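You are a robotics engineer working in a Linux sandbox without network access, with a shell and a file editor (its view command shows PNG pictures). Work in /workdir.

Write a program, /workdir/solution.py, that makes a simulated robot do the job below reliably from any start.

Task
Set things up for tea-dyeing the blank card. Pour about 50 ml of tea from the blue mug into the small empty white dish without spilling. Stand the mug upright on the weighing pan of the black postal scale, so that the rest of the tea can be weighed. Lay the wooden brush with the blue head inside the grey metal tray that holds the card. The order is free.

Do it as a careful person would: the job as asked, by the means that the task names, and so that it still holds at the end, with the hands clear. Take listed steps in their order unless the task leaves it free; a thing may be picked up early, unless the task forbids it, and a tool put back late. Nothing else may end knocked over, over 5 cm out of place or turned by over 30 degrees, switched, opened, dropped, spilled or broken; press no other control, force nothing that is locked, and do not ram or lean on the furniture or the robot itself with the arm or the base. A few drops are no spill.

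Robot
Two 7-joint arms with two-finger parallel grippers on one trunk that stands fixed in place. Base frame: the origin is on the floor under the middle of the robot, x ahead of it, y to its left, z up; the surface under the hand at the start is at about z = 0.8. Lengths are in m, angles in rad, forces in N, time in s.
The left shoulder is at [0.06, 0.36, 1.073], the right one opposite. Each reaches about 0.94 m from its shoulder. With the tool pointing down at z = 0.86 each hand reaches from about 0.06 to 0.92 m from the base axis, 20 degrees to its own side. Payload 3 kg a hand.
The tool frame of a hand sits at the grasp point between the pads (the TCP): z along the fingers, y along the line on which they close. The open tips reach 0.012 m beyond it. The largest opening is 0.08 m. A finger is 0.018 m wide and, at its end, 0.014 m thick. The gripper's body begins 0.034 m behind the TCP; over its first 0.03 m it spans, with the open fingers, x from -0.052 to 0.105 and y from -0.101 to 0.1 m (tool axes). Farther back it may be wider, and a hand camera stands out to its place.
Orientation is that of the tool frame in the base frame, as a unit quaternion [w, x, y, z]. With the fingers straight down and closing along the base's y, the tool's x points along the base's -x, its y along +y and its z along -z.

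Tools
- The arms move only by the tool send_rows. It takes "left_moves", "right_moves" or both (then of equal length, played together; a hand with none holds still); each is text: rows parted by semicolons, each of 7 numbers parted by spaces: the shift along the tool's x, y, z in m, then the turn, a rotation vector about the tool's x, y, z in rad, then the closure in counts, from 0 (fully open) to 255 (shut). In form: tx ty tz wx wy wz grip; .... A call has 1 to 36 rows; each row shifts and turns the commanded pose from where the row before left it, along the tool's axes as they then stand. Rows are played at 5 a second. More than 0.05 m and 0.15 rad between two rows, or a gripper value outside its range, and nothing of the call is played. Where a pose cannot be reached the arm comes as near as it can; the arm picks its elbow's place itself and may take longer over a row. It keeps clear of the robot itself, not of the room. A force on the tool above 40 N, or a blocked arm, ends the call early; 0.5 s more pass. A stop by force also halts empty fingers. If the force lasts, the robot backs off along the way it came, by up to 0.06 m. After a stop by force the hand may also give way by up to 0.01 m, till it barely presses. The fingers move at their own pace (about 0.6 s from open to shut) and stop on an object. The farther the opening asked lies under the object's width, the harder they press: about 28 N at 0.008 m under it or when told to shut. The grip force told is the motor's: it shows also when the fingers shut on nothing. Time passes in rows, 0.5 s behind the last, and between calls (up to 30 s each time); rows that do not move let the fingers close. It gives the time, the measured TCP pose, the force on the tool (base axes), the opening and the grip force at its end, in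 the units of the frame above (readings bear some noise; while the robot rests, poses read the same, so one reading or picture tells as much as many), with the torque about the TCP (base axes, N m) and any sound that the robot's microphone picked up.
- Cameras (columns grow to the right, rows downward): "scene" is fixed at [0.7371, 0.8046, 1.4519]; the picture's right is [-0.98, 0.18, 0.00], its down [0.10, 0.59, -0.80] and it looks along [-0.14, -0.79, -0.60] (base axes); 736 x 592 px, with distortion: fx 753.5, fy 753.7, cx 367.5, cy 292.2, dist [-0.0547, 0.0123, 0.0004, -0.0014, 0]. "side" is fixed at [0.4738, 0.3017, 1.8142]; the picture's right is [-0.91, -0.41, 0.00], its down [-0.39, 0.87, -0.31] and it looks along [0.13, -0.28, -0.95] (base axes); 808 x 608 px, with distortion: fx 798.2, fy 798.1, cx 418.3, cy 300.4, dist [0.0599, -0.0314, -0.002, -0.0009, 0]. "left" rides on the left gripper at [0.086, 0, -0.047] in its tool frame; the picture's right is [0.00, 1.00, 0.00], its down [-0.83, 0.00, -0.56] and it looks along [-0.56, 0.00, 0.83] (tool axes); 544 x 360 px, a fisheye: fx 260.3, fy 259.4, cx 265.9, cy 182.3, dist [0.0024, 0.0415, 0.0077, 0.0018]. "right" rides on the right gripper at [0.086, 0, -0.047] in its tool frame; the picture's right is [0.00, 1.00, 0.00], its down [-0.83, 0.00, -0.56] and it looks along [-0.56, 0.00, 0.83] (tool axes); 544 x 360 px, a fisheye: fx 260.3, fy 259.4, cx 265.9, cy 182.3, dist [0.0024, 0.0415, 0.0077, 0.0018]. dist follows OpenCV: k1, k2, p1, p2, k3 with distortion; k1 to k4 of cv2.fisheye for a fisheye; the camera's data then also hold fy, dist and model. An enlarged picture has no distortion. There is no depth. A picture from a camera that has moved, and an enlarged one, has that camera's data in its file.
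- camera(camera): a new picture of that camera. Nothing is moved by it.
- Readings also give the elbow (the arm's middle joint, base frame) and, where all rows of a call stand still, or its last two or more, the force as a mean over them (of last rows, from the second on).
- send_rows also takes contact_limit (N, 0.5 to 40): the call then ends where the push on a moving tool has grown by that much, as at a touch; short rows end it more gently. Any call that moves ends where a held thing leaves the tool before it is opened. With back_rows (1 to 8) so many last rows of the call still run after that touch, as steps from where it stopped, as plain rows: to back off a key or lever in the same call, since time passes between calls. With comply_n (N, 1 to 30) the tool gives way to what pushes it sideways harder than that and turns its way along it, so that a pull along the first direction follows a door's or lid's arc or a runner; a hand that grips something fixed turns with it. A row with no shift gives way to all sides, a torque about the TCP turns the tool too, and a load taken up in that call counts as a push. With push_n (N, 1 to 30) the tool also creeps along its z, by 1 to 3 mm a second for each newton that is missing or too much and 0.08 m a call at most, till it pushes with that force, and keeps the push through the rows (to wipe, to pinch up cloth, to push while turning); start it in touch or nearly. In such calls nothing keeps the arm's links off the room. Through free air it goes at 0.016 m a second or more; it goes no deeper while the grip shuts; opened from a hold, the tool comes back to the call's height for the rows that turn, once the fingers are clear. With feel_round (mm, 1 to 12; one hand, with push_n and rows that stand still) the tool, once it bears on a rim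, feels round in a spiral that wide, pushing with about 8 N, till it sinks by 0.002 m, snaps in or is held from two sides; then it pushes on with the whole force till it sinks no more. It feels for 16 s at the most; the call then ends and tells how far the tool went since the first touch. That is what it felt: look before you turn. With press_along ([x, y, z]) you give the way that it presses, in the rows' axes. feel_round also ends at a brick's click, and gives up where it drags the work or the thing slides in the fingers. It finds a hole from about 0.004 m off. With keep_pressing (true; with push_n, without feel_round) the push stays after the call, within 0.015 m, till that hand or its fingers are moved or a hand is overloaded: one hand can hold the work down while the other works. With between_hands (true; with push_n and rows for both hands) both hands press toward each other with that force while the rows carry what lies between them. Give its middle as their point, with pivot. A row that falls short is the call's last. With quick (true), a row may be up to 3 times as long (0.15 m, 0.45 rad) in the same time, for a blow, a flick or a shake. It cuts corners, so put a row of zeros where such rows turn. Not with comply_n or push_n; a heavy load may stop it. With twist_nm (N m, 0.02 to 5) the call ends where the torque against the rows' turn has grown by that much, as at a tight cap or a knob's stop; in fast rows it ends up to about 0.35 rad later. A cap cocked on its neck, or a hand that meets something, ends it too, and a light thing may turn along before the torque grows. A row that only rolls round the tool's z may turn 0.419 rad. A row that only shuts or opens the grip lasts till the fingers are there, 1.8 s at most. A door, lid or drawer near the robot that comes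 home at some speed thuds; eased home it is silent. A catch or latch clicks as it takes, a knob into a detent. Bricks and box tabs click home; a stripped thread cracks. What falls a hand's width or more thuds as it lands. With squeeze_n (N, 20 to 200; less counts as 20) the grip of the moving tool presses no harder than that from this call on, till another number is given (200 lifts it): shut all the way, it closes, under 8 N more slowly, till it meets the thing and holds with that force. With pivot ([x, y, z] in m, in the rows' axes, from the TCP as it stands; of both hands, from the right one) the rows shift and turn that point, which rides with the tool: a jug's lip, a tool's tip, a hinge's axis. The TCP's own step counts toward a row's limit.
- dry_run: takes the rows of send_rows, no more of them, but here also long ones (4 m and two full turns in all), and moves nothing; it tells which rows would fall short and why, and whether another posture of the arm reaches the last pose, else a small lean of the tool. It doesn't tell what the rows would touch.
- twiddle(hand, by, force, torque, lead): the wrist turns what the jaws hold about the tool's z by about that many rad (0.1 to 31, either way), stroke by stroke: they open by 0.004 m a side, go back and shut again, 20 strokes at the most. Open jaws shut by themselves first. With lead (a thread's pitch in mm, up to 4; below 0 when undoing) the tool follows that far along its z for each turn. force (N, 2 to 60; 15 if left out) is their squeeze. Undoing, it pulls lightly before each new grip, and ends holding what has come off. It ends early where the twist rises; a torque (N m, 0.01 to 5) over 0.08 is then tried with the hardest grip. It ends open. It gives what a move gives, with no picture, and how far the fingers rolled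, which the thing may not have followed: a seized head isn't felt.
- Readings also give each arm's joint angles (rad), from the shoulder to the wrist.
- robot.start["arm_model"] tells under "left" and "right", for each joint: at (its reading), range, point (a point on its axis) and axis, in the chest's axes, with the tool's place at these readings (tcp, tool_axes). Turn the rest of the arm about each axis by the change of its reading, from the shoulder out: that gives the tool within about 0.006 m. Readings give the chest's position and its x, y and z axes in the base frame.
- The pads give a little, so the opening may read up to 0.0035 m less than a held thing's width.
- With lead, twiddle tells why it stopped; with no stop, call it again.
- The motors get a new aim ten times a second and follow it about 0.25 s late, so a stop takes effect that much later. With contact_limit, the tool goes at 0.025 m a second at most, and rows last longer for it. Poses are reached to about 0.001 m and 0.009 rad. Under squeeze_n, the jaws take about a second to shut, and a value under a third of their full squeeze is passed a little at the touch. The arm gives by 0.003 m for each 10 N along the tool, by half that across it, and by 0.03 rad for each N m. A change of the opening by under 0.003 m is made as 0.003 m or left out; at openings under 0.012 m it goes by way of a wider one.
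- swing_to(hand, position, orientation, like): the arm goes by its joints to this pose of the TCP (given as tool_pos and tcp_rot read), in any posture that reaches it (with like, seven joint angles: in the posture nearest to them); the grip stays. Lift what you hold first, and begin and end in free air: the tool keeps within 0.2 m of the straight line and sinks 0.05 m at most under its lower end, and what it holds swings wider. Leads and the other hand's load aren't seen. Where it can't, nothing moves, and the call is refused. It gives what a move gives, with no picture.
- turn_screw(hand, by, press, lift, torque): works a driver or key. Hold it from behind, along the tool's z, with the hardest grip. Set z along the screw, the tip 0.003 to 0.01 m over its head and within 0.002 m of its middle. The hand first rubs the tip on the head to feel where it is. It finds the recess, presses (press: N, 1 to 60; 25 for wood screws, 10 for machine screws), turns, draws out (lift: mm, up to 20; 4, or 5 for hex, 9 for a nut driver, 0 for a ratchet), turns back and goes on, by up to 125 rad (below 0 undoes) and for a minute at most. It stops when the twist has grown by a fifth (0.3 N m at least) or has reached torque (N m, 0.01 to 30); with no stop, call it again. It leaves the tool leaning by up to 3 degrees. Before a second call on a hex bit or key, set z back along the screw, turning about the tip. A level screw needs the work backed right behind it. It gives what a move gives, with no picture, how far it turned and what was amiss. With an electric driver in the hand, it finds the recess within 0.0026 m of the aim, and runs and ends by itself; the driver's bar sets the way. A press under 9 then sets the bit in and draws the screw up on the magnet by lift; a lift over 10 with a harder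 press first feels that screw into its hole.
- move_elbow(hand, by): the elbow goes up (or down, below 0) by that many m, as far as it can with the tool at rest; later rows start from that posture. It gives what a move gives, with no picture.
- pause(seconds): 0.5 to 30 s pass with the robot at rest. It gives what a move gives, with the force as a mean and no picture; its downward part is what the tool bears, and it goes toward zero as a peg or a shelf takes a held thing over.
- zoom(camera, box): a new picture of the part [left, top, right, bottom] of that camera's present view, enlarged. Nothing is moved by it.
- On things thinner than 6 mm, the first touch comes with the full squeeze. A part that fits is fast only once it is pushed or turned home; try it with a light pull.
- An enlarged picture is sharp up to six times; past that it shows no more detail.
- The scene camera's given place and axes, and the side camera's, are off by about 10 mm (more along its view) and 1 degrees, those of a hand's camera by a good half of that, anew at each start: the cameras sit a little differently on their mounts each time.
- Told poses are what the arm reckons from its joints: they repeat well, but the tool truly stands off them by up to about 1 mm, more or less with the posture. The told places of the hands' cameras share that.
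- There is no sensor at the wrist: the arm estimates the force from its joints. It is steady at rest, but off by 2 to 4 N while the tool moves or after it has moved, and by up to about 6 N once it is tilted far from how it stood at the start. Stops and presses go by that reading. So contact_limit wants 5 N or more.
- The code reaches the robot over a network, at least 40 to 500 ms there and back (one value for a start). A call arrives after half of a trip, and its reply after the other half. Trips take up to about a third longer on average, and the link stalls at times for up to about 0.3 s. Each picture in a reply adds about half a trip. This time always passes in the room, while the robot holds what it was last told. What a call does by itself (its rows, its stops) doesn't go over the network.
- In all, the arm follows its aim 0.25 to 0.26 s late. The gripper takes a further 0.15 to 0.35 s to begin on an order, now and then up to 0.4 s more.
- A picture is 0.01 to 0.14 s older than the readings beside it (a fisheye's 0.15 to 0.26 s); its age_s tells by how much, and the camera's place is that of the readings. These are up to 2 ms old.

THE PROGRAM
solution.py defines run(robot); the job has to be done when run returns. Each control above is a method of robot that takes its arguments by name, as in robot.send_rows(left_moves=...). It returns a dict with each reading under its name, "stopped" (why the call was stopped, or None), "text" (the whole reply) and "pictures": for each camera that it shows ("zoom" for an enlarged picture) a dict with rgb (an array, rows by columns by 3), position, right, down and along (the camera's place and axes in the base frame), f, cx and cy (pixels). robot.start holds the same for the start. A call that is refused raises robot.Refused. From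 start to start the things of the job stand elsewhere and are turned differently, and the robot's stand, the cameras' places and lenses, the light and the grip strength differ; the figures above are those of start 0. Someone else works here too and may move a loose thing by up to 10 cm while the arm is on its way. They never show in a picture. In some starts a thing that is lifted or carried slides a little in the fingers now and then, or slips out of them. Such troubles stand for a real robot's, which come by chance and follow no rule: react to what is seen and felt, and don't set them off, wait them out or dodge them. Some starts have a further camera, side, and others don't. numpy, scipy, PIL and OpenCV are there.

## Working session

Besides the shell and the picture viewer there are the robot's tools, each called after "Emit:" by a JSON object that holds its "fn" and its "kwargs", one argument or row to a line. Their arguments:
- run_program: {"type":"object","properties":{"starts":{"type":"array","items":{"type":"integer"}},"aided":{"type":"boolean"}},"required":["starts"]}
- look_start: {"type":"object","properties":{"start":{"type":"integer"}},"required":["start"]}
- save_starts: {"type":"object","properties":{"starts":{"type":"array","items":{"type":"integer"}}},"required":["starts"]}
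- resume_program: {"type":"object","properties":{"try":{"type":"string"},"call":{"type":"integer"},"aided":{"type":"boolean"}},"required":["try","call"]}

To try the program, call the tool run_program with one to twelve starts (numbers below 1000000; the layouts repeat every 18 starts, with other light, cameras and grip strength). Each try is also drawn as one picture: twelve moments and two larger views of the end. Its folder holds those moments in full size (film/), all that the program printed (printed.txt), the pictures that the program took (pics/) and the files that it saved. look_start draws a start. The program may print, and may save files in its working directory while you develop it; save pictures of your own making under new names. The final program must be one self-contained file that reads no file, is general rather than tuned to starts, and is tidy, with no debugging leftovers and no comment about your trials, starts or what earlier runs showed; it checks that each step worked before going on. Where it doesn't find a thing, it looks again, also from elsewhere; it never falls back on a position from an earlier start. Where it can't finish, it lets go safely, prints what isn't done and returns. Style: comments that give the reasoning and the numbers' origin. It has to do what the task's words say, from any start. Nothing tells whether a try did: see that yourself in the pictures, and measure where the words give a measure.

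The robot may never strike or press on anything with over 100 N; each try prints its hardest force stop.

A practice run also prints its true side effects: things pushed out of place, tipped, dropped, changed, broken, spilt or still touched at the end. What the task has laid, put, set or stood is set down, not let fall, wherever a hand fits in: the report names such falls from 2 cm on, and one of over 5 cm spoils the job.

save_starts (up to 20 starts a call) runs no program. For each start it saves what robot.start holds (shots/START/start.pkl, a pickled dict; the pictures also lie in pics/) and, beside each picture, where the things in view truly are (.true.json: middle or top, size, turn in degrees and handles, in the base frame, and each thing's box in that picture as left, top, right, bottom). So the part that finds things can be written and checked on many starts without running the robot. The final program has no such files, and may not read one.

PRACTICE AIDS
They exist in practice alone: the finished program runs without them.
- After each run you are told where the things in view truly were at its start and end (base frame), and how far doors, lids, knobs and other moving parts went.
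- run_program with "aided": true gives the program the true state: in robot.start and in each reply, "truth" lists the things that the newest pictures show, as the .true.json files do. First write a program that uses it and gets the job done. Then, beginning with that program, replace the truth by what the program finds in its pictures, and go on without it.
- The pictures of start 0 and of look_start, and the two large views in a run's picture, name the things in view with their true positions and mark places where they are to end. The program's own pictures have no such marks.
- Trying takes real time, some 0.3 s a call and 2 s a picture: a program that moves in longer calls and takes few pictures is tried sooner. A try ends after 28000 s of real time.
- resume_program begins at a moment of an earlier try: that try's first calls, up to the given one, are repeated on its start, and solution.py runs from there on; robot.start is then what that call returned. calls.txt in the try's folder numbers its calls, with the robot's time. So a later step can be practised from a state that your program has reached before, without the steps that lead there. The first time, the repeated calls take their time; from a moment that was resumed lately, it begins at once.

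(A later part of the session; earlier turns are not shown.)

```bash
cd /workdir/dev && cat src/a_head.py src/b_view.py src/c_cal.py
```

```text
"""Set things up for tea-dyeing: pour 50 ml of tea, weigh the mug, lay the brush in the tray."""
import functools
import itertools

import cv2
import numpy as np
from scipy import ndimage
from scipy.optimize import least_squares
from scipy.spatial.transform import Rotation

UP = np.array([0.0, 0.0, 1.0])


def turn(rotvec):
    return Rotation.from_rotvec(rotvec).as_matrix()


def heading(angle):
    """The level unit vector(s) at an angle from the base's x."""
    angle = np.asarray(angle, float)
    return np.stack([np.cos(angle), np.sin(angle), np.zeros_like(angle)], -1)


def wrap(angle):
    return (angle + np.pi) % (2 * np.pi) - np.pi


def unit(vectors):
    return vectors / np.maximum(np.linalg.norm(vectors, axis=-1, keepdims=True), 1e-12)


def frame(position, rotation=np.eye(3)):
    """A pose as a 4 by 4 matrix; many positions or rotations give many poses."""
    pose = np.zeros(np.broadcast_shapes(np.shape(position)[:-1], np.shape(rotation)[:-2]) + (4, 4))
    pose[..., :3, :3], pose[..., :3, 3], pose[..., 3, 3] = rotation, position, 1.0
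    return pose


def level_pose(position, yaw):
    return frame(position, np.stack([heading(yaw), heading(yaw + np.pi / 2), 0 * heading(yaw) + UP], -1))


def placed(pose, points):
    """Points given in a pose's frame, in the frame around it; for many poses, a cloud for each."""
    shift = pose[..., None, :3, 3] if pose.ndim > 2 else pose[:3, 3]
    return np.asarray(points) @ np.swapaxes(pose[..., :3, :3], -1, -2) + shift


def raised(pose, height):
    return frame(height * UP) @ pose


def bearing(vector):
    return np.arctan2(vector[1], vector[0])


def level_distance(first, second):
    return np.linalg.norm(np.subtract(first, second)[..., :2], axis=-1)


class Trouble(Exception):
    """A step that can't be finished."""


# ------------------------------------------------------------------ pictures

class View:
    """A camera's picture. `hiding` lists clouds of points that block the sight. For a hand's
    camera, `mount` is its shift and turn off its told place, and `opening` that of the fingers."""

    def __init__(self, picture, hiding=(), mount=np.zeros(6), opening=None):
        self.picture, self.hiding, self.mount, self.opening = picture, hiding, mount, opening
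        self.rgb = np.asarray(picture["rgb"], np.float32)
        axes = np.array([picture["right"], picture["down"], picture["along"]], float).T
        axes = Rotation.from_matrix(axes).as_matrix()
        self.position = np.array(picture["position"], float) + axes @ mount[:3]
        self.axes = axes @ turn(mount[3:])
        self.focal = np.array([picture["f"], picture.get("fy", picture["f"])], float)
        self.centre = np.array([picture["cx"], picture["cy"]], float)
        self.fisheye = picture.get("model") == "fisheye"

    def pixels(self, points):
        local = (np.asarray(points, float) - self.position) @ self.axes
        if self.fisheye:
            across = np.hypot(local[..., 0], local[..., 1]) + 1e-12
            angle = np.arctan2(across, local[..., 2])
            bent = angle * np.polyval([*self.picture["dist"][3::-1], 1.0], angle ** 2)
            flat = local[..., :2] * (bent / across)[..., None]
        else:
            flat = local[..., :2] / np.maximum(local[..., 2:], 1e-4)
        return flat * self.focal + self.centre

    def shows(self, pixels, margin=2):
        rows, columns = self.rgb.shape[:2]
        return ((pixels >= margin) & (pixels <= np.array([columns, rows]) - 1 - margin)).all(-1)

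    def zoom(self, robot, camera, place, radius):
        """An enlarged picture of what lies within `radius` of a place; None if that is out of view."""
        middle = self.pixels(place)
        half = self.focal[0] * radius / np.linalg.norm(place - self.position)
        box = np.clip([middle - half, middle + half], 0, self.rgb.shape[1::-1]).astype(int)
        if np.ptp(box, axis=0).min() < half:
            return None
        picture = robot.zoom(camera=camera, box=box.ravel().tolist())["pictures"]["zoom"]
        return View(picture, self.hiding, self.mount, self.opening)

    def shadow(self, clouds):
        """An image that is 1 where the convex hulls of these clouds of points cover it."""
        covered = np.zeros(self.rgb.shape[:2], np.float32)
        for points in clouds:
            corners = np.clip(np.rint(self.pixels(points)), -5000, 5000).astype(np.int32)
            cv2.fillConvexPoly(covered, cv2.convexHull(corners), 1.0)
        return covered

    def brightness(self):
        """Log brightness: a step in it means the same in shade and in full light."""
        return np.log(self.rgb.mean(-1) + 12.0)

    def balanced(self):
        """The picture with the light's colour cast taken out."""
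        rgb = cv2.GaussianBlur(self.rgb, (0, 0), 0.6)
        logs = np.log(rgb + 8.0)
        level = logs.mean(-1)
        # The room is white and grey for the most part; burnt-out pixels no longer show the cast.
        plain = (level > np.percentile(level, 40)) & (self.rgb.max(-1) < 250) & (np.ptp(logs, axis=-1) < 0.4)
        cast = np.median((logs - level[..., None])[plain], 0) if plain.any() else 0.0
        return np.exp(logs - cast) - 8.0

    def blueness(self):
        return self.balanced[..., 2] - self.balanced[..., 0]

    def colours(self):
        """Images that are 1 where a pixel has that colour, by the ratios of red, green and blue."""
        red, green, blue = np.moveaxis(np.log(self.balanced + 8.0), -1, 0)
        masks = {"blue": (blue - red > 0.33) & (green - red > 0.0) & (blue - green > 0.15),
                 "wood": (red - blue > 0.5) & (red - green > 0.15) & (green - blue > 0.2),
                 "purple": (blue - green > 0.35) & (red - green > 0.15),
                 "green": (green - red > 0.25) & (green - blue > 0.2),
                 "red": (red - green > 0.5) & (np.abs(green - blue) < 0.25)}
        return {name: mask.astype(np.float32) for name, mask in masks.items()}


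def sample(image, pixels):
    """The image's values at an array of pixel places (of any shape)."""
    at = [pixels[..., 1], pixels[..., 0]]
    if image.ndim == 2:
        return ndimage.map_coordinates(image, at, order=1, mode="nearest")
    return np.stack([sample(image[..., k], pixels) for k in range(image.shape[2])], -1)


def outline_in_picture(view, outline):
    """An outline is (points, tangents, outward). Gives its pixels and outward unit normals."""
    points, tangents, outward = outline
    pixels = view.pixels(points)
    along = unit(view.pixels(points + 1e-4 * tangents) - pixels)
    normals = np.stack([along[..., 1], -along[..., 0]], -1)
    side = ((view.pixels(points + 1e-4 * outward) - pixels) * normals).sum(-1)
    return pixels, normals * np.where(side < 0, -1.0, 1.0)[..., None]


def fit_outline(view, image, model, start, spread, reaches, floor, polarity=1):
    """Fit model(parameters) -> outline to the edges of an image.

    Each round looks `reach` pixels to either side of every outline point for the steepest step
    (rising outward with polarity 1, of either sign with 0) and solves for the parameters, which
    are held near `start` within `spread`. Gives them, and for each point whether it lies on a
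    step of at least `floor` a pixel.
    """
    start, spread = np.array(start, float), np.array(spread, float)
    found = start.copy()
    for reach in reaches:
        pixels, normals = outline_in_picture(view, model(found))
        offsets = np.arange(-reach - 1, reach + 1.01, 0.5)
        profile = sample(image, pixels[:, None] + offsets[:, None] * normals[:, None])
        slope = np.gradient(profile, 0.5, axis=1)
        slope = np.abs(slope) if polarity == 0 else polarity * slope
        slope = ndimage.gaussian_filter1d(slope, 1.0, axis=1, mode="nearest")
        best = slope[:, 1:-1].argmax(1) + 1
        before, peak, after = (slope[np.arange(len(best)), best + k] for k in (-1, 0, 1))
        fraction = np.clip(0.5 * (after - before) / np.maximum(2 * peak - before - after, 1e-9), -1, 1)
        edges = pixels + (offsets[best] + 0.5 * fraction)[:, None] * normals
        usable = (peak > floor) & view.shows(edges)

        def misfit(scaled):
            return ((view.pixels(model(start + scaled * spread)[0]) - edges) * normals).sum(-1)

        def residuals(scaled, width=max(0.5, reach / 4)):
            # Cauchy weighting of the edges alone: stray edges count little, the prior in full.
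            off = misfit(scaled)[usable]
            return np.r_[np.sign(off) * 2 * width * np.sqrt(np.log1p((off / width) ** 2)), scaled]

        scaled = least_squares(residuals, (found - start) / spread, max_nfev=15).x
        found = start + scaled * spread
    return found, usable & (np.abs(misfit(scaled)) < max(1.0, reaches[-1] / 2))


# ------------------------------------------------------------------ the hand's own camera

# The camera's told axes (columns: right, down, along) and place in the tool frame.
CAMERA_AXES = np.array([[0.0, -0.8269, -0.5624], [1.0, 0.0, 0.0], [0.0, -0.5624, 0.8269]])
CAMERA_PLACE = np.array([0.0857, 0.0, -0.0478])
# The black pad of a fully open finger, as a box in the tool frame (measured in its pictures).
PAD_X, PAD_INNER, PAD_OUTER, PAD_TOP, PAD_END = 0.0092, 0.0401, 0.0485, -0.005, 0.009


def pad_outline():
    """The edges of both pads that the camera sees against something lighter."""
    x, inner, outer, top, end = PAD_X, PAD_INNER, PAD_OUTER, PAD_TOP, PAD_END
    edges = [((x, outer, top + 0.002), (x, outer, end - 0.002), (0, 1, 0)),
             ((x, inner + 0.001, end), (x, outer - 0.0015, end), (0, 0, 1)),
             ((-x, inner + 0.001, top), (-x, outer - 0.002, top), (0, 0, -1)),
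             ((-x, inner, top + 0.001), (-x, inner, top + 0.005), (0, -1, 0)),
             ((0.003 - x, outer, top), (x - 0.003, outer, top), (0, 1, 0))]
    rows = [np.array([point, unit(np.subtract(last, first)), outward]) * (1, side, 1)
            for side in (1, -1) for first, last, outward in edges
            for point in np.linspace(first, last, 6)]
    return tuple(np.stack(rows, 1))


def measure_mount(picture):
    """How the camera sits off its told place, from where it sees the open fingers' pads.

    The told place is off by up to 15 mm. Tied to the pads, whatever lies near the fingers is
    measured to about a millimetre. Gives the mount and the share of the pads' edges found.
    """
    view = View({**picture, "position": np.zeros(3), "right": (1, 0, 0), "down": (0, 1, 0),
                 "along": (0, 0, 1)})
    points, tangents, outward = pad_outline()

    def model(mount):
        axes = CAMERA_AXES @ turn(mount[3:])
        return (points - CAMERA_PLACE - CAMERA_AXES @ mount[:3]) @ axes, tangents @ axes, outward @ axes

    image = cv2.GaussianBlur(view.brightness(), (0, 0), 0.7)
    across, along = np.arange(-0.012, 0.0121, 0.001), np.arange(-0.020, 0.0201, 0.002)
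    shifts = np.stack(np.meshgrid(across, across, along), -1).reshape(-1, 3)
    normals = outline_in_picture(view, model(np.zeros(6)))[1]
    pixels = view.pixels(model(np.zeros(6))[0] - shifts[:, None])
    step = sample(image, pixels + 2.5 * normals) - sample(image, pixels - 2.5 * normals)
    start = np.r_[shifts[np.clip(step, -0.5, 0.7).mean(1).argmax()], np.zeros(3)]
    mount, on_edge = fit_outline(view, image, model, start, [0.005] * 6, (4, 2, 2), 0.05)
    return mount, on_edge.mean()


def in_sight(view, points):
    """Which points a camera sees, past its own hand and whatever else hides them."""
    pixels = view.pixels(points)
    seen = view.shows(pixels)
    if view.hiding:
        seen &= sample(cv2.dilate(view.shadow(view.hiding), np.ones((9, 9))), pixels) < 0.5
    if view.opening is None:
        return seen
    sight = unit((np.asarray(points) - view.position) @ view.axes)
    in_tool = sight @ CAMERA_AXES.T
    # Where the line of sight crosses the plane of the fingers.
    crossing = CAMERA_PLACE + in_tool * (CAMERA_PLACE[0] / np.maximum(-in_tool[..., :1], 1e-6))
    y, z = np.abs(crossing[..., 1]), crossing[..., 2]
    hidden = (z < -0.022) | ((z < 0.020) & (y > view.opening / 2 - 0.012) & (y < view.opening / 2 + 0.045))
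    return seen & (sight[..., 2] > 0.38) & ~hidden
```

```bash
cd /workdir/dev && cat src/d_find.py
```

```text
# ------------------------------------------------------------------ the things (sizes in m)

COUNTER_Z = 0.8
COUNTER_DEPTH = 0.45
MUG_HEIGHT, MUG_RADIUS, MUG_BODY, MUG_FOOT = 0.095, 0.040, 0.039, 0.037
MUG_DEPTH, MUG_BORE = 0.0885, 0.0343
MUG_GLAZE = 0.0382          # radius at which the blue glaze meets the white on top of the rim
# The middle line of the handle: distance from the mug's axis, height over its foot.
MUG_HANDLE = np.array([(0.047, 0.081), (0.056, 0.081), (0.065, 0.074), (0.071, 0.060),
                       (0.069, 0.046), (0.060, 0.033), (0.049, 0.026)])
DISH_HEIGHT, DISH_RADIUS = 0.030, 0.042
DISH_RIDGE = 0.0412         # radius of the top of its rim
TIN_HEIGHT, TIN_RADIUS = 0.022, 0.035
SCALE_SIZE, SCALE_HEIGHT = (0.22, 0.17), 0.018
SCALE_DISPLAY, SCALE_PAN = -0.086, 0.018    # their middles along the scale's length
TRAY_SIZE, TRAY_HEIGHT = (0.24, 0.18), 0.014
BRUSH_LENGTH, BRUSH_WIDTH, BRUSH_HEAD, BRUSH_THICKNESS = 0.206, 0.036, 0.058, 0.008
# Along the brush from its middle: its ends, where the head begins, and half the handle's width.
BRUSH_TAIL, BRUSH_NECK, BRUSH_TIP = -BRUSH_LENGTH / 2, BRUSH_LENGTH / 2 - BRUSH_HEAD, BRUSH_LENGTH / 2
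BRUSH_HANDLE = np.array([(-0.095, 0.0082), (-0.045, 0.0075), (-0.015, 0.0075), (0.005, 0.0085), (0.025, 0.0102),
                         (0.04, 0.0118)])


class Thing:
    """Where something stands: `place` (x, y, z), its `yaw`, and whatever else was measured.

    To the hands it is a block: a rectangle of `size`, grown by `radius`, that ends at `top`.
    """

    def __init__(self, place, yaw=0.0, size=(0.0, 0.0), radius=0.0, top=None, **more):
        self.place, self.yaw = np.array(place, float), float(yaw)
        self.size, self.radius = np.array(size, float), radius
        self.top = self.place[2] if top is None else top
        self.__dict__.update(more)

    def pose(self):
        return level_pose(self.place, self.yaw)

    def local(self, points):
        """Points in the thing's own level axes."""
        return (np.asarray(points) - self.place) @ self.pose()[:3, :3]

    def beside(self, points):
        """How far points are outside the thing, seen from above."""
        local = np.abs(self.local(points))
        along, across = local[..., 0] - self.size[0] / 2, local[..., 1] - self.size[1] / 2
        return (np.hypot(np.maximum(along, 0), np.maximum(across, 0))
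                + np.minimum(np.maximum(along, across), 0) - self.radius)

    def gaps(self, points):
        return np.maximum(self.beside(points), points[..., 2] - self.top)


class Survey:
    """Pictures laid over one another as a map of the counter, or of its part `around` a thing."""

    def __init__(self, views, around=None, reach=0.28, cell=0.002):
        low, high = (0.30, -0.62), (1.04, 0.66)
        if around is not None:
            low, high = around.place - reach, around.place + reach
        self.xs, self.ys = (np.arange(low[k], high[k], cell) for k in (0, 1))
        self.cells = np.stack(np.meshgrid(self.xs, self.ys, [0.0], indexing="ij"), -1)[:, :, 0]
        self.views, self.cell = views, cell
        self.laid = {}

    def lay(self, images, height):
        """Each view's image at that height over the counter, and where the view has sight."""
        if height not in self.laid:
            points = self.cells + (COUNTER_Z + height) * UP
            self.laid[height] = ([view.pixels(points).astype(np.float32) for view in self.views],
                                 np.array([in_sight(view, points) for view in self.views]))
        pixels, seen = self.laid[height]
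        return np.array([cv2.remap(image.astype(np.float32), at, None, cv2.INTER_LINEAR)
                         for image, at in zip(images, pixels)]), seen

    def colour(self, name, height):
        """The share of the views in which each cell has that colour."""
        maps, seen = self.lay([view.colours[name] for view in self.views], height)
        return (maps * seen).sum(0) / np.maximum(seen.sum(0), 1)

    def edges(self, height):
        """Edge strength (0 to 1) with the doubled angle of its normal as two layers; sight as a third.

        Doubling makes it blind to which side is lighter, since glare turns the tray from dark to
        white; faint edges count almost as much as strong ones, since the dish is white on white.
        """
        # Enlarged pictures are finer than the map; smoothing them first takes out their grain.
        images = [view.brightness() if view.fisheye else cv2.GaussianBlur(view.brightness(), (0, 0), 1.5)
                  for view in self.views]
        maps, seen = self.lay(images, height)
        total = np.zeros(maps.shape[1:], complex)
        for image, mask in zip(maps, seen):
            slope = ndimage.gaussian_filter(image, 0.7, (1, 0)) + 1j * ndimage.gaussian_filter(image, 0.7, (0, 1))
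            total += mask * slope ** 2 / (np.abs(slope) ** 2 + 0.02 ** 2)
        total /= np.maximum(seen.sum(0), 1)
        return [cv2.GaussianBlur(layer.astype(np.float32), (0, 0), 0.8)
                for layer in (total.real, total.imag, seen.any(0))]

    def match(self, edges, outline):
        """For an outline centred on each cell: the share of it that lies along edges, and that is in sight."""
        points, outward = outline[0], outline[2]
        spots = np.rint(points[:, :2] / self.cell).astype(int)
        half = np.abs(spots).max()
        doubled = (outward[:, 0] + 1j * outward[:, 1]) ** 2
        sums = []
        for layer, weights in zip(edges, (doubled.real, doubled.imag, 1.0)):
            kernel = np.zeros((2 * half + 1,) * 2, np.float32)
            np.add.at(kernel, tuple((spots + half).T), weights / len(points))
            sums.append(cv2.filter2D(layer, -1, kernel, borderType=cv2.BORDER_CONSTANT))
        return sums[0] + sums[1], sums[2]

    def best(self, score, allowed, height):
        cell = np.unravel_index(np.where(allowed, score, -1).argmax(), score.shape)
        return self.cells[cell] + (COUNTER_Z + height) * UP, score[cell] if allowed[cell] else -1

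    def best_rectangle(self, size, height, allowed, yaws=np.radians(np.arange(-90, 90, 4))):
        """The rectangle that best lies along the edges. Up to three fifths of it may be out of sight."""
        edges = self.edges(height)

        def best_at(yaw):
            found, seen = self.match(edges, rectangle_outline((0, 0, 0), yaw, size))
            place, score = self.best(found / np.maximum(seen, 0.4), allowed, height)
            return Thing(place, yaw, size, score=score)

        rough = max(map(best_at, yaws), key=lambda one: one.score)
        return max(map(best_at, rough.yaw + np.radians([-2, -1, 0, 1, 2])), key=lambda one: one.score)

    def rings(self, radius, height, least=6):
        """For each cell, how well the worse half of a ring round it lies along the edges.

        A corner or a handle fits a part of a ring; only a round thing fits it on all sides.
        Of the ring's eight arcs, `least` should be in sight.
        """
        edges = self.edges(height)
        arcs = np.linspace(0, 2 * np.pi, 120, endpoint=False).reshape(8, -1)
        found, seen = np.stack([self.match(edges, circle_outline(np.zeros(3), radius, arc)) for arc in arcs], 1)
        scores = np.sort(np.where(seen > 0.6, found / np.maximum(seen, 0.6), 1.0), 0)
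        half = ((seen > 0.6).sum(0) + 1) // 2
        return (scores * (np.arange(8)[:, None, None] < half)).sum(0) / np.maximum(half, least / 2)

    def off(self, things, margin):
        """The cells that are further than `margin` outside these things."""
        clear = np.ones(self.cells.shape[:2], bool)
        for thing in things:
            if thing is not None:
                clear &= thing.beside(self.cells) > margin
        return clear

    def blobs(self, mask):
        """The connected patches of a mask as arrays of cells, largest first."""
        labels, count = ndimage.label(mask, np.ones((3, 3)))
        sizes = np.bincount(labels.ravel(), minlength=count + 1)[1:]
        return [self.cells[labels == label + 1] for label in np.argsort(-sizes)[:6]]


def rectangle_outline(place, yaw, size, gap=0.004):
    """A level rectangle's sides, short of the corners, which may be rounded."""
    rows = []
    for side in range(4):
        outward, along = heading(yaw + side * np.pi / 2), heading(yaw + (side + 1) * np.pi / 2)
        half = size[1 - side % 2] / 2 - 0.012
        rows += [(place + outward * size[side % 2] / 2 + along * at, along, outward)
                 for at in np.arange(-half, half, gap)]
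    return tuple(np.stack(rows, 1))


def circle_outline(centre, radius, angles=np.linspace(0, 2 * np.pi, 120, endpoint=False)):
    return centre + radius * heading(angles), heading(angles + np.pi / 2), heading(angles)


def find_wall(survey):
    """The x of the wall, erring to the near side."""
    middle = np.abs(survey.ys - 0.05) < 0.35
    lines = np.sqrt(np.clip(survey.edges(0.0)[0][:, middle].mean(1), 0, None))
    # Three long edges: the foot of the wall, and the counter's front 0.44 and 0.458 m before it.
    score = sum(np.interp(survey.xs - before, survey.xs, lines, left=0.0) for before in (0.0, 0.44, 0.458))
    return survey.xs[score.argmax()] - 0.006


def find_scale(survey, on_counter, before):
    """The scale, with its yaw pointing from the display to the pan; or None. `before` is its last sighting."""
    maps, seen = survey.lay([view.brightness() for view in survey.views], SCALE_HEIGHT)
    # Glare lies elsewhere in each view, so the darkest view tells the top's own shade.
    shade = np.array([image - np.percentile(image[mask & on_counter], 75) if (mask & on_counter).any() else image
                      for image, mask in zip(maps, seen)])
    shade = np.where(seen, shade, 0.0).min(0)
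    dark = ndimage.uniform_filter((shade < -1.0).astype(float), round(0.14 / survey.cell)) * on_counter
    scale = survey.best_rectangle(SCALE_SIZE, SCALE_HEIGHT, dark > max(0.5, dark.max() - 0.2))
    if scale.score < 0.4:
        return None
    local = scale.local(survey.cells)
    ends = [np.median(shade[(np.abs(local[..., 0] - side * SCALE_DISPLAY) < 0.010) & (np.abs(local[..., 1]) < 0.026)])
            for side in (1, -1)]
    # The display's end is the lighter one; as the mug may hide it, the last sighting counts too.
    if ends[1] > ends[0] + (0.5 * np.cos(scale.yaw - before.yaw) if before else 0.0):
        scale.yaw = wrap(scale.yaw + np.pi)
    return scale


def find_tray(survey, on_counter, scale):
    """The tray: a rectangle of its size that is not the scale; or None."""
    tray = survey.best_rectangle(TRAY_SIZE, TRAY_HEIGHT, on_counter & survey.off([scale], 0.06))
    return tray if tray.score > 0.3 else None


def find_rings(survey, allowed, radius, height):
    """Up to three places where a round thing of that size may stand, the likeliest first."""
    score, found = survey.rings(radius, height), []
    for _ in range(3):
        place, fit = survey.best(score, allowed & survey.off(found, 0.01), height)
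        if fit > 0.15:
            found.append(Thing(place, radius=radius, score=fit))
    return found


def confirm_dish(view, near, within=0.015, least=6):
    """The dish, if a close or enlarged picture shows its rim `within` that far of there; else None."""
    survey = Survey([view], near, within + 0.05, 0.001)
    close = level_distance(survey.cells, near.place) < within
    place, score = survey.best(survey.rings(DISH_RIDGE, DISH_HEIGHT, least), close, DISH_HEIGHT)
    print("dish", np.round(place, 4), round(float(score), 2), round(float(survey.rings(TIN_RADIUS, TIN_HEIGHT)[close].max()), 2), in_sight(view, circle_outline(place, DISH_RIDGE)[0]).mean().round(2))  #DEV
    # The paste tin is pale and round too, but a little smaller.
    if score < max(0.48, survey.rings(TIN_RADIUS, TIN_HEIGHT)[close].max() - 0.05):
        return None
    return Thing(place, radius=DISH_RADIUS, score=score)


def still_there(view, thing):
    """Whether a rectangular thing's edges lie within 0.016 m of where they were, and no better elsewhere."""
    survey, height = Survey([view], thing), thing.top - COUNTER_Z
    apart = level_distance(survey.cells, thing.place)
    here, elsewhere = (survey.best_rectangle(thing.size, height, apart < reach, thing.yaw + np.radians([-4, 0, 4]))
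                       for reach in (0.016, 0.12))
    print("there", np.round(here.place - thing.place, 3), round(float(here.score), 2), np.round(elsewhere.place - thing.place, 3), round(float(elsewhere.score), 2))  #DEV
    return here.score > max(0.4, elsewhere.score - 0.1)


def mug_votes(views, feet):
    """For each place that a mug's foot might have: the signs for it less those against, and their number."""
    votes, counts = 0, 0
    for view in views:
        sight = view.position - feet.mean(0)
        half = np.arccos(min(MUG_RADIUS / np.hypot(*sight[:2]), 0.7))
        front = heading(bearing(sight) + half * np.linspace(-0.8, 0.8, 7))
        flanks = heading(bearing(sight) + half * np.array([-1, 1]))
        # Blue on the wall that faces the camera; not blue beside it, before it, or in the opening.
        inside = [front * (MUG_BODY - 0.001) + height * UP for height in (0.014, 0.035, 0.060, 0.087)]
        outside = [flanks * (MUG_RADIUS + 0.006) + height * UP for height in (0.015, 0.04, 0.06, 0.08)]
        outside += [front * (MUG_RADIUS + 0.006), front * 0.030 + MUG_HEIGHT * UP]
        for offsets, sign in ((inside, 1), (outside, -1)):
            points = feet[:, None] + np.vstack(offsets)
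            seen = in_sight(view, points)
            blue = sample(view.colours["blue"], view.pixels(points))
            votes, counts = votes + (sign * (2 * blue - 1) * seen).sum(1), counts + seen.sum(1)
    return votes, counts


def find_mug(survey, on_counter, scale):
    """The mug: `place` is the middle of its rim and `yaw` points to its handle; or None."""
    steps = np.arange(-0.05, 0.0501, 0.0025)
    # From steeply above, the mug may show less blue than the brush's head.
    for blob in survey.blobs(on_counter & (survey.colour("blue", 0.045) > 0.6))[:2]:
        feet = blob.mean(0) + COUNTER_Z * UP + np.stack(np.meshgrid(steps, steps, [0.0]), -1).reshape(-1, 3)
        if scale is not None:
            feet[scale.beside(feet) < 0, 2] = scale.top
        votes, counts = mug_votes(survey.views, feet)
        best = votes.argmax()
        if DEVOPT.get("v"): print("mugvote", np.round(feet[best], 3), round(votes[best]), counts[best])  #DEV
        if votes[best] > max(25, 0.6 * counts[best]):
            return Thing(feet[best] + MUG_HEIGHT * UP, handle_yaw(survey.views, feet[best]), radius=MUG_RADIUS,
                         score=votes[best] / counts[best])
    return None


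def handle_yaw(views, foot):
    """The direction in which a handle would explain the blue seen outside the mug's body."""
    yaws = np.radians(np.arange(0, 360, 4))
    arcs = foot + heading(yaws)[:, None] * MUG_HANDLE[:, :1] + MUG_HANDLE[:, 1:] * UP
    body = np.vstack([circle_outline(foot + height * UP, MUG_RADIUS + 0.003)[0] for height in (0, MUG_HEIGHT)])
    votes = np.zeros(len(yaws))
    for view in views:
        pixels = view.pixels(arcs)
        telling = in_sight(view, arcs) & (sample(view.shadow([body]), pixels) < 0.5)
        votes += ((2 * sample(view.colours["blue"], pixels) - 1) * telling).sum(1)
    return wrap(yaws[ndimage.gaussian_filter1d(votes, 1.5, mode="wrap").argmax()])


def find_brush(survey, on_counter):
    """The brush: `place` is its middle and `yaw` points to its head; or None."""
    wood, blue = (survey.colour(name, BRUSH_THICKNESS * 0.75) for name in ("wood", "blue"))
    best = None
    for blob in survey.blobs(on_counter & (ndimage.gaussian_filter(wood, 0.8) > 0.4)):
        if len(blob) < 60:
            break
        axis = np.linalg.svd(blob - blob.mean(0), full_matrices=False)[2][0]
        for ahead in (axis, -axis):
            aside = np.cross(UP, ahead)
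            middles = blob.mean(0) + np.arange(-0.06, 0.11, 0.001)[:, None] * ahead

            def share(layer, first, last, width):
                strip = (np.linspace(first, last, 12)[:, None, None] * ahead
                         + np.array([-width, 0, width])[:, None] * aside).reshape(-1, 3)
                cells = ((middles[:, None] + strip)[..., :2] - survey.cells[0, 0, :2]) / survey.cell
                return sample(layer, cells[..., ::-1]).mean(1)

            # Wood from the tail to the neck and no further, then blue to the tip.
            tail, neck, tip = BRUSH_TAIL, BRUSH_NECK, BRUSH_TIP
            handle, head = share(wood, tail + 0.015, neck, 0.003), share(blue, neck, tip, 0.008)
            ends = (share(wood, neck - 0.01, neck, 0.003) - share(wood, neck, neck + 0.01, 0.003)
                    + share(wood, tail, tail + 0.02, 0.003) - share(wood, tail - 0.02, tail, 0.003))
            score = handle + 0.5 * head + 0.25 * ends
            at = score.argmax()
            if handle[at] > 0.45 and head[at] > 0.3 and (best is None or score[at] > best.score):
                best = Thing(middles[at] + (COUNTER_Z + BRUSH_THICKNESS) * UP, bearing(ahead),
                             (BRUSH_LENGTH, BRUSH_WIDTH), score=score[at])
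    return best


def find_bystanders(survey, on_counter):
    """What else could be in the way of a hand or its load, by colour, as lists of upright cylinders."""
    found = {}
    # The spray bottle is 0.1 m wide and 0.225 m tall, the sponge 0.09 by 0.06 m and 0.032 m tall;
    # the red things are the wax pellets in their tray, which is 0.09 by 0.07 m, and the tools for them.
    for colour, level, foot, radius, height, count in (("purple", 0.005, 0.065, 0.055, 0.23, 1),
                                                       ("green", 0.03, 0.13, 0.058, 0.033, 1),
                                                       ("red", 0.008, 0.13, 0.06, 0.013, 3)):
        # Grown by 0.01 m, so that labels and gaps don't split a patch.
        patches = ndimage.maximum_filter(survey.colour(colour, level) > 0.45, 11)
        for blob in survey.blobs(on_counter & patches)[:count]:
            if len(blob) * survey.cell ** 2 > 0.0015:
                # A tall thing is smeared over the map behind its foot.
                away = min((level_distance(blob, view.position) for view in survey.views), key=np.min)
                place = blob[away < away.min() + foot].mean(0) + COUNTER_Z * UP
                found.setdefault(colour, []).append(Thing(place, radius=radius, top=COUNTER_Z + height))
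    return found
```

```bash
cd /workdir/dev && cat src/e_close.py src/f_arm.py
```

```text
# ------------------------------------------------------------------ measuring from close by

# Standing, the mug can only be elsewhere on the top; held, it can only sink and tilt between the pads.
STANDING_SPREAD = (0.006, 0.006, 0.001, 0.004, 0.004)
HELD_SPREAD = (0.0006, 0.0015, 0.006, 0.1, 0.04)


def held_volume(tilt):
    """The ml that the mug holds when tilted so far: its bore below the level of the lip."""
    across = np.linspace(-MUG_BORE, MUG_BORE, 200)
    depth = np.clip(MUG_DEPTH - np.multiply.outer(np.tan(tilt), MUG_BORE - across), 0, None)
    return 1e6 * (2 * np.sqrt(MUG_BORE ** 2 - across ** 2) * depth).sum(-1) * (across[1] - across[0])


def tilt_holding(volume):
    tilts = np.radians(np.arange(89.0, -0.1, -0.25))
    return np.interp(volume, held_volume(tilts), tilts)


def fit_rim(view, mug):
    """The middle of a standing mug's rim, from the line where its blue glaze ends; or None."""
    reach = view.focal[0] / np.linalg.norm(mug.place - view.position) * 0.001
    centre, on_edge = fit_outline(view, view.blueness(), lambda at: circle_outline(at, MUG_GLAZE), mug.place,
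                                  [0.01, 0.01, 0.004], np.ceil(reach * np.array([8, 4, 1.5, 0.6])), 1.5)
    print("rim", np.round(centre, 4), round(on_edge.mean(), 2))  #DEV
    return centre if on_edge.mean() > 0.45 and abs(centre[2] - mug.place[2]) < 0.006 else None


def tea_depth(view, rim):
    """How far under the rim the tea stands: where the white far wall turns dark; or None."""
    far = bearing(rim - view.position) + np.radians(np.arange(-40, 41, 4))
    depths = np.arange(0.005, MUG_DEPTH, 0.00025)
    points = rim + MUG_BORE * heading(far) - depths[:, None, None] * UP
    sight = points - view.position
    opening = view.position + sight * (rim[2] - view.position[2]) / sight[..., 2:]
    inside = level_distance(opening, rim) < MUG_BORE - 0.001
    shade = np.log(sample(cv2.GaussianBlur(view.rgb[..., 1:].mean(-1), (0, 0), 1.0), view.pixels(points)) + 6.0)
    drop = -ndimage.gaussian_filter1d(shade, 3, axis=0, order=1, mode="nearest") * inside
    # The tea may still be rocking a little, so the line may lie aslant.
    aside = np.sin(far - far.mean())
    rows = np.arange(len(depths))[:, None]
    lines = [ndimage.map_coordinates(drop, np.broadcast_arrays(rows + slant * aside, np.arange(len(far))), order=1).mean(1)
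             for slant in np.arange(-12, 13, 2)]
    strength = np.max(lines, 0)
    print("level", round(depths[strength.argmax()], 4), round(strength.max(), 3))  #DEV
    return depths[strength.argmax()] if strength.max() > 0.02 else None


def brush_in_space(views, sightings):
    """The brush's pose, from where it seems to lie on the counter in two views from side by side."""
    rays = np.array([unit(brush.place - view.position) for view, brush in zip(views, sightings)])
    across = np.eye(3) - rays[:, :, None] * rays[:, None]
    middle = np.linalg.solve(across.sum(0), sum(part @ view.position for part, view in zip(across, views)))
    # Each view gives a plane that the handle lies in.
    axis = np.cross(*(np.cross(ray, heading(brush.yaw)) for ray, brush in zip(rays, sightings)))
    axis = unit(axis * (axis @ heading(sightings[0].yaw)))
    # It can't be under the counter, nor, propped on anything low, steeper than 0.3 rad.
    middle[2] = max(middle[2], COUNTER_Z + BRUSH_THICKNESS)
    steepest = min((middle[2] - COUNTER_Z - BRUSH_THICKNESS) / BRUSH_TIP, 0.3)
    return level_pose(middle, bearing(axis)) @ frame(np.zeros(3), turn([0.0, -np.clip(axis[2], -steepest, steepest), 0.0]))


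def shows_brush(view, pose):
    """Whether a close view shows the brush in that pose: wood all along its handle, blue at its head."""
    for colour, first, last, least in (("wood", BRUSH_TAIL + 0.015, BRUSH_NECK - 0.005, 0.8),
                                       ("blue", BRUSH_NECK + 0.005, BRUSH_TIP - 0.005, 0.4)):
        strip = placed(pose, np.linspace([(first, aside, 0.0) for aside in (-0.006, 0.0, 0.006)],
                                         [(last, aside, 0.0) for aside in (-0.006, 0.0, 0.006)], 24))
        seen = in_sight(view, strip[:, 1])
        found = sample(view.colours[colour], view.pixels(strip)).max(1)
        print("shows", colour, seen.sum(), round(float(found[seen].mean()), 2) if seen.any() else None)  #DEV
        if seen.sum() > 8 and found[seen].mean() < least:
            return False
    return True


def mug_outline(view, pose, handle, tcp):
    """The edge of the mug's blue body in a view, in the mug's own frame: both flanks, the foot, the rim.

    What is near the handle or the fingers is left out.
    """
    eye, tcp = placed(np.linalg.inv(pose), [view.position, tcp])
    facing, half = bearing(eye), np.arccos(min(MUG_BODY / np.hypot(*eye[:2]), 1.0))
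    rows = [(MUG_BODY * heading(angle) - depth * UP, UP, heading(angle))
            for angle in (facing - half, facing + half) for depth in np.linspace(0.012, 0.084, 9)]
    for angle in facing + half * np.linspace(-0.8, 0.8, 21):
        outward, along = heading(angle), heading(angle + np.pi / 2)
        rows += [(MUG_FOOT * outward - (MUG_HEIGHT - 0.003) * UP, along, -UP),
                 (MUG_GLAZE * outward, along, UP)]
    outline = np.stack(rows, 1)
    points = outline[0]
    arc = heading(handle) * MUG_HANDLE[:, :1] + (MUG_HANDLE[:, 1:] - MUG_HEIGHT) * UP
    apart = np.linalg.norm(unit(points - eye)[:, None] - unit(arc - eye), axis=-1) * np.linalg.norm(arc - eye, axis=-1)
    return outline[:, (apart.min(1) > 0.010) & (np.linalg.norm(points - tcp, axis=1) > 0.017)]


def placed_outline(pose, outline):
    return placed(pose, outline[0]), *(outline[1:] @ pose[:3, :3].T)


def shifted(pose, tcp, change):
    """A pose shifted along its x, y and z, and turned at the TCP about its x, y and, if given, z."""
    pivot = placed(np.linalg.inv(pose), tcp)
    rotvec = change[..., 3:] @ np.eye(change.shape[-1] - 3, 3)
    return pose @ frame(pivot, turn(rotvec)) @ frame(change[..., :3] - pivot)


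def best_shifted(view, image, outline, last, tcp, tries, spread, width):
    """The pose near the `last` one in which an outline best lies along steps down in an image.

    `tries` lists the values to try for each number of a change. A step of 1 within `width` pixels
    to either side counts in full.
    """
    normals = width * outline_in_picture(view, placed_outline(last, outline))[1]
    changes = np.stack(np.meshgrid(*tries), -1).reshape(-1, len(tries))
    poses = shifted(last, tcp, changes)
    pixels = view.pixels(placed(poses, outline[0]))
    steps = np.clip(sample(image, pixels - normals) - sample(image, pixels + normals), -1, 1)
    # A part may be outside the picture; where it would be inside and no edge shows, that counts against.
    fit = ((steps - 0.5) * view.shows(pixels, width + 2)).mean(1)
    best = (fit - 0.01 * np.linalg.norm(changes / spread, axis=1)).argmax()
    DEVOPT["fit"] = (changes[best], fit[best])  #DEV
    return poses[best]


def slid_mug(view, last, handle, tcp):
    """Roughly how a held mug hangs now: since its last pose it may have sunk, swung and drooped."""
    tries = (0.0, 0.0, np.arange(0.002, -0.025, -0.002), np.radians(np.arange(-16, 17, 2)),
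             np.radians(np.arange(-4, 21, 2)))
    return best_shifted(view, view.blueness() / 15, mug_outline(view, last, handle, tcp), last, tcp, tries, HELD_SPREAD, 4)


def brush_outline():
    """The edges of the brush in its own frame; outward is where the picture turns from brown toward blue."""
    x, y = np.eye(3)[:2]
    rows = [((BRUSH_TAIL + 0.008) * x + 0.008 * heading(angle) - 0.001 * UP, heading(angle + np.pi / 2), heading(angle))
            for angle in np.radians(np.arange(120, 241, 15))]
    for side in (1, -1):
        rows += [((at, side * np.interp(at, *BRUSH_HANDLE.T), -0.001), x, side * y) for at in np.arange(-0.09, 0.041, 0.01)]
        rows += [((at, side * BRUSH_WIDTH / 2, 0.001), x, -side * y) for at in np.linspace(BRUSH_NECK + 0.005, 0.09, 4)]
    for aside in np.linspace(-0.009, 0.009, 6):
        rows += [((BRUSH_NECK, aside, 0.0), y, x), ((BRUSH_TIP, 1.6 * aside, -0.002), y, -x)]
    return np.stack(rows, 1)


def held_brush(view, last, tcp, lifted):
    """The pose of the brush between the pads. Lying, it can be further along or askew; lifted, it can sink and tip."""
    red, _, blue = np.moveaxis(np.log(view.balanced + 8.0), -1, 0)
    if lifted:
        tries = (np.linspace(-0.002, 0.002, 3), 0.0, np.linspace(-0.006, 0.006, 9),
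                 0.0, np.radians(np.arange(-24, 25)), np.radians(np.arange(-3, 4)))
    else:
        tries = (np.linspace(-0.012, 0.012, 25), np.linspace(-0.002, 0.002, 9), 0.0,
                 0.0, 0.0, np.radians(np.arange(-12, 12.1, 0.5)))
    return best_shifted(view, (red - blue) / 0.6, brush_outline(), last, tcp, tries, (0.005, 0.002, 0.005, 1, 0.15, 0.1), 2.5)


def fit_mug(view, guess, handle, tcp, spread):
    """The pose of a mug right before the hand, and the share of its outline that was found.

    A mug's pose has its origin in the middle of the rim and z up its axis; `handle` is the
    handle's direction in it. `spread` is how far it may be off the guess, as for shifted().
    """
    outline = mug_outline(view, guess, handle, tcp)
    outline = outline[:, view.shows(view.pixels(placed(guess, outline[0])), 6)]
    reaches = (20, 9, 4, 2) if spread is STANDING_SPREAD else (7, 4, 2)
    change, on_edge = fit_outline(view, view.blueness(), lambda by: placed_outline(shifted(guess, tcp, by), outline),
                                  np.zeros(5), spread, reaches, 2.0, -1)
    print("mugfit", np.round(change[:3] * 1000, 1), np.round(np.degrees(change[3:]), 1), len(on_edge), round(on_edge.mean(), 2))  #DEV
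    return shifted(guess, tcp, change), on_edge.mean()


# ------------------------------------------------------------------ the arms

ROW_TIME = 0.2
OPEN, SHUT = 0, 255


def grip_for(opening):
    return round(SHUT * (1 - opening / 0.08))


def tool_pose(position, yaw, pitch):
    """Fingers down and closing across `yaw`, their tips leant that way by `pitch`."""
    return frame(position, turn(yaw * UP) @ turn([0.0, -pitch, 0.0]) @ np.diag([-1.0, 1.0, -1.0]))


def tool_yaw(pose):
    return bearing(-pose[:3, 0])


def spare_turn(pose):
    """How much further the wrist could turn about the upright: its last joint has more range to the right."""
    return min(np.radians(88) - tool_yaw(pose), np.radians(115) + tool_yaw(pose))


def step_between(first, second):
    """The row that leads from one pose to the next."""
    step = np.linalg.inv(first) @ second
    return np.r_[step[:3, 3], Rotation.from_matrix(step[:3, :3]).as_rotvec()]


def eased(seconds):
    """How much of a move is done after each row, if it eases in and out so that tea doesn't slosh.

    `seconds` is how long it would last at its top speed throughout.
    """
    shares = np.linspace(0, 1, int(1.5 * seconds / ROW_TIME) + 2)[1:]
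    return shares ** 2 * (3 - 2 * shares)


def glide(start, end, speed=0.22, spin=0.65):
    """A pose for each row of a straight move."""
    step = step_between(start, end)
    seconds = max(np.linalg.norm(step[:3]) / speed, np.linalg.norm(step[3:]) / spin)
    return [start @ frame(share * step[:3], turn(share * step[3:])) for share in eased(seconds)]


class Arm:
    """One arm with its hand and camera."""

    def __init__(self, robot, name):
        self.robot, self.name = robot, name
        self.side = 1 if name == "left" else -1
        self.shoulder = np.add(robot.start["chest position"], robot.start["arm_model"][name]["point"][0])
        self.grip = OPEN
        self.held = None        # the pose of what the hand carries, in the tool frame
        self.shape = []         # its shape, as clouds of points in its own frame
        self.source = None      # the pose in which it was picked up
        self.leg = None         # how far it is carried between two looks at it
        self.mount, self.mount_fit = np.zeros(6), 0.0
        self.note(robot.start)

    def note(self, reply):
        w, x, y, z = reply[self.name + "_tcp_rot"]
        self.pose = frame(reply[self.name + "_tool_pos"], Rotation.from_quat([x, y, z, w]).as_matrix())
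        self.width = reply[self.name + "_grip_width"]
        self.stopped = reply["stopped"]
        self.last = reply  #DEV

    def take(self, pose, shape, leg):
        """Note that the hand now holds something of that shape in that pose."""
        self.held, self.shape, self.source, self.leg = np.linalg.inv(self.pose) @ pose, shape, pose, leg

    def load_pose(self):
        return self.pose @ self.held

    def load(self):
        """What the hand carries, as clouds of points."""
        return [] if self.held is None else [placed(self.load_pose(), points) for points in self.shape]

    def bulk(self):
        """The hand and its load, as clouds of points."""
        return [placed(self.pose, part) for part in HAND_PARTS] + self.load()

    def rows(self, poses):
        steps = [step_between(*pair) for pair in zip([self.pose, *poses], poses)]
        return {self.name + "_moves": "; ".join(" ".join(f"{value:.5f}" for value in step) + f" {self.grip}"
                                                for step in steps)}

    def play(self, poses, **options):
        """Go through the poses, one a row. False if something ended the move early."""
        for first in range(0, len(poses), 36):
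            self.note(self.robot.send_rows(**self.rows(poses[first:first + 36]), **options))
            if self.stopped:
                print("stopped", self.name, self.last["t"], self.stopped[:150], np.round(self.pose[:3, 3], 4), self.last[self.name + "_wrist_force"])  #DEV
                return False
        return True

    def go(self, pose, speed=0.22, spin=0.65, **options):
        """Glide to a pose and come to rest. False if the hand didn't get there."""
        done = self.play(glide(self.pose, pose, speed, spin) + [pose], **options)
        miss = step_between(self.pose, pose)
        if done and (np.linalg.norm(miss[:3]) > 0.003 or np.linalg.norm(miss[3:]) > 0.02): print("missed", self.name, self.last["t"], np.round(pose[:3, 3], 3), np.round(miss, 4), self.last["text"][:200])  #DEV
        return done and np.linalg.norm(miss[:3]) < 0.008 and np.linalg.norm(miss[3:]) < 0.04

    def feel_down(self, distance):
        """Sink by up to that much, slowly enough for a soft stop. True if it met something."""
        # 0.0015 m a row: the stop comes 0.25 s late, which then adds about 6 N.
        poses = [raised(self.pose, -down) for down in np.arange(0.0015, distance + 0.001, 0.0015)]
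        return not self.play(poses, contact_limit=6.0)

    def set_grip(self, grip):
        self.grip = grip
        self.play([self.pose])

    def spare_reach(self, pose):
        """How much further the arm could stretch in that pose."""
        # By the arm's model the wrist circles the tool's z 0.207 m behind the TCP at a radius of
        # 0.088 m, and upper arm and forearm together are 0.719 m long.
        x, y, z = np.einsum("...i,...ij->j...", self.shoulder - pose[..., :3, 3], pose[..., :3, :3])
        return 0.719 - np.hypot(np.hypot(x, y) - 0.088, z + 0.207)

    def can_play(self, poses):
        try:
            reply = self.robot.dry_run(**self.rows(poses))
        except self.robot.Refused:
            return False
        if "every row" not in reply["text"]: print("dry", reply["text"][:160])  #DEV
        return self.name + " hand would fall short" not in reply

    def view_of(self, picture):
        """A picture of this hand's camera; with open fingers it also tells how the camera sits."""
        if self.width > 0.079 and self.mount_fit < 0.9:
            mount, fit = measure_mount(picture)
            if fit > max(self.mount_fit, 0.5):
                self.mount, self.mount_fit = mount, fit
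        return View(picture, self.load(), self.mount, self.width)

    def look(self):
        return self.view_of(self.robot.camera(camera=self.name)["pictures"][self.name])

    def zoom(self, view, place, radius):
        return view.zoom(self.robot, self.name, place, radius) or view


def box_points(low, high, step=0.02):
    """Points on the faces of a box."""
    lines = [np.linspace(a, b, int(abs(b - a) / step) + 2) for a, b in zip(low, high)]
    points = np.stack(np.meshgrid(*lines), -1).reshape(-1, 3)
    return points[(np.isclose(points, low) | np.isclose(points, high)).any(1)]


# The hand behind the fingers, in the tool frame: body, its thicker middle, camera, plug, wrist.
HAND_PARTS = [box_points((-0.023, -0.102, -0.112), (0.023, 0.102, -0.034)),
              box_points((-0.031, -0.05, -0.112), (0.031, 0.05, -0.034)),
              box_points((0.06, -0.02, -0.09), (0.112, 0.02, -0.047)),
              box_points((-0.054, -0.03, -0.09), (-0.031, 0.03, -0.046)),
              box_points((-0.056, -0.06, -0.29), (0.056, 0.09, -0.113), 0.03)]
HAND = np.vstack(HAND_PARTS)


def finger_points(opening):
    return np.vstack([box_points((-0.01, side * opening / 2, -0.034), (0.01, side * (opening / 2 + 0.015), 0.01))
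                      for side in (1, -1)])
```

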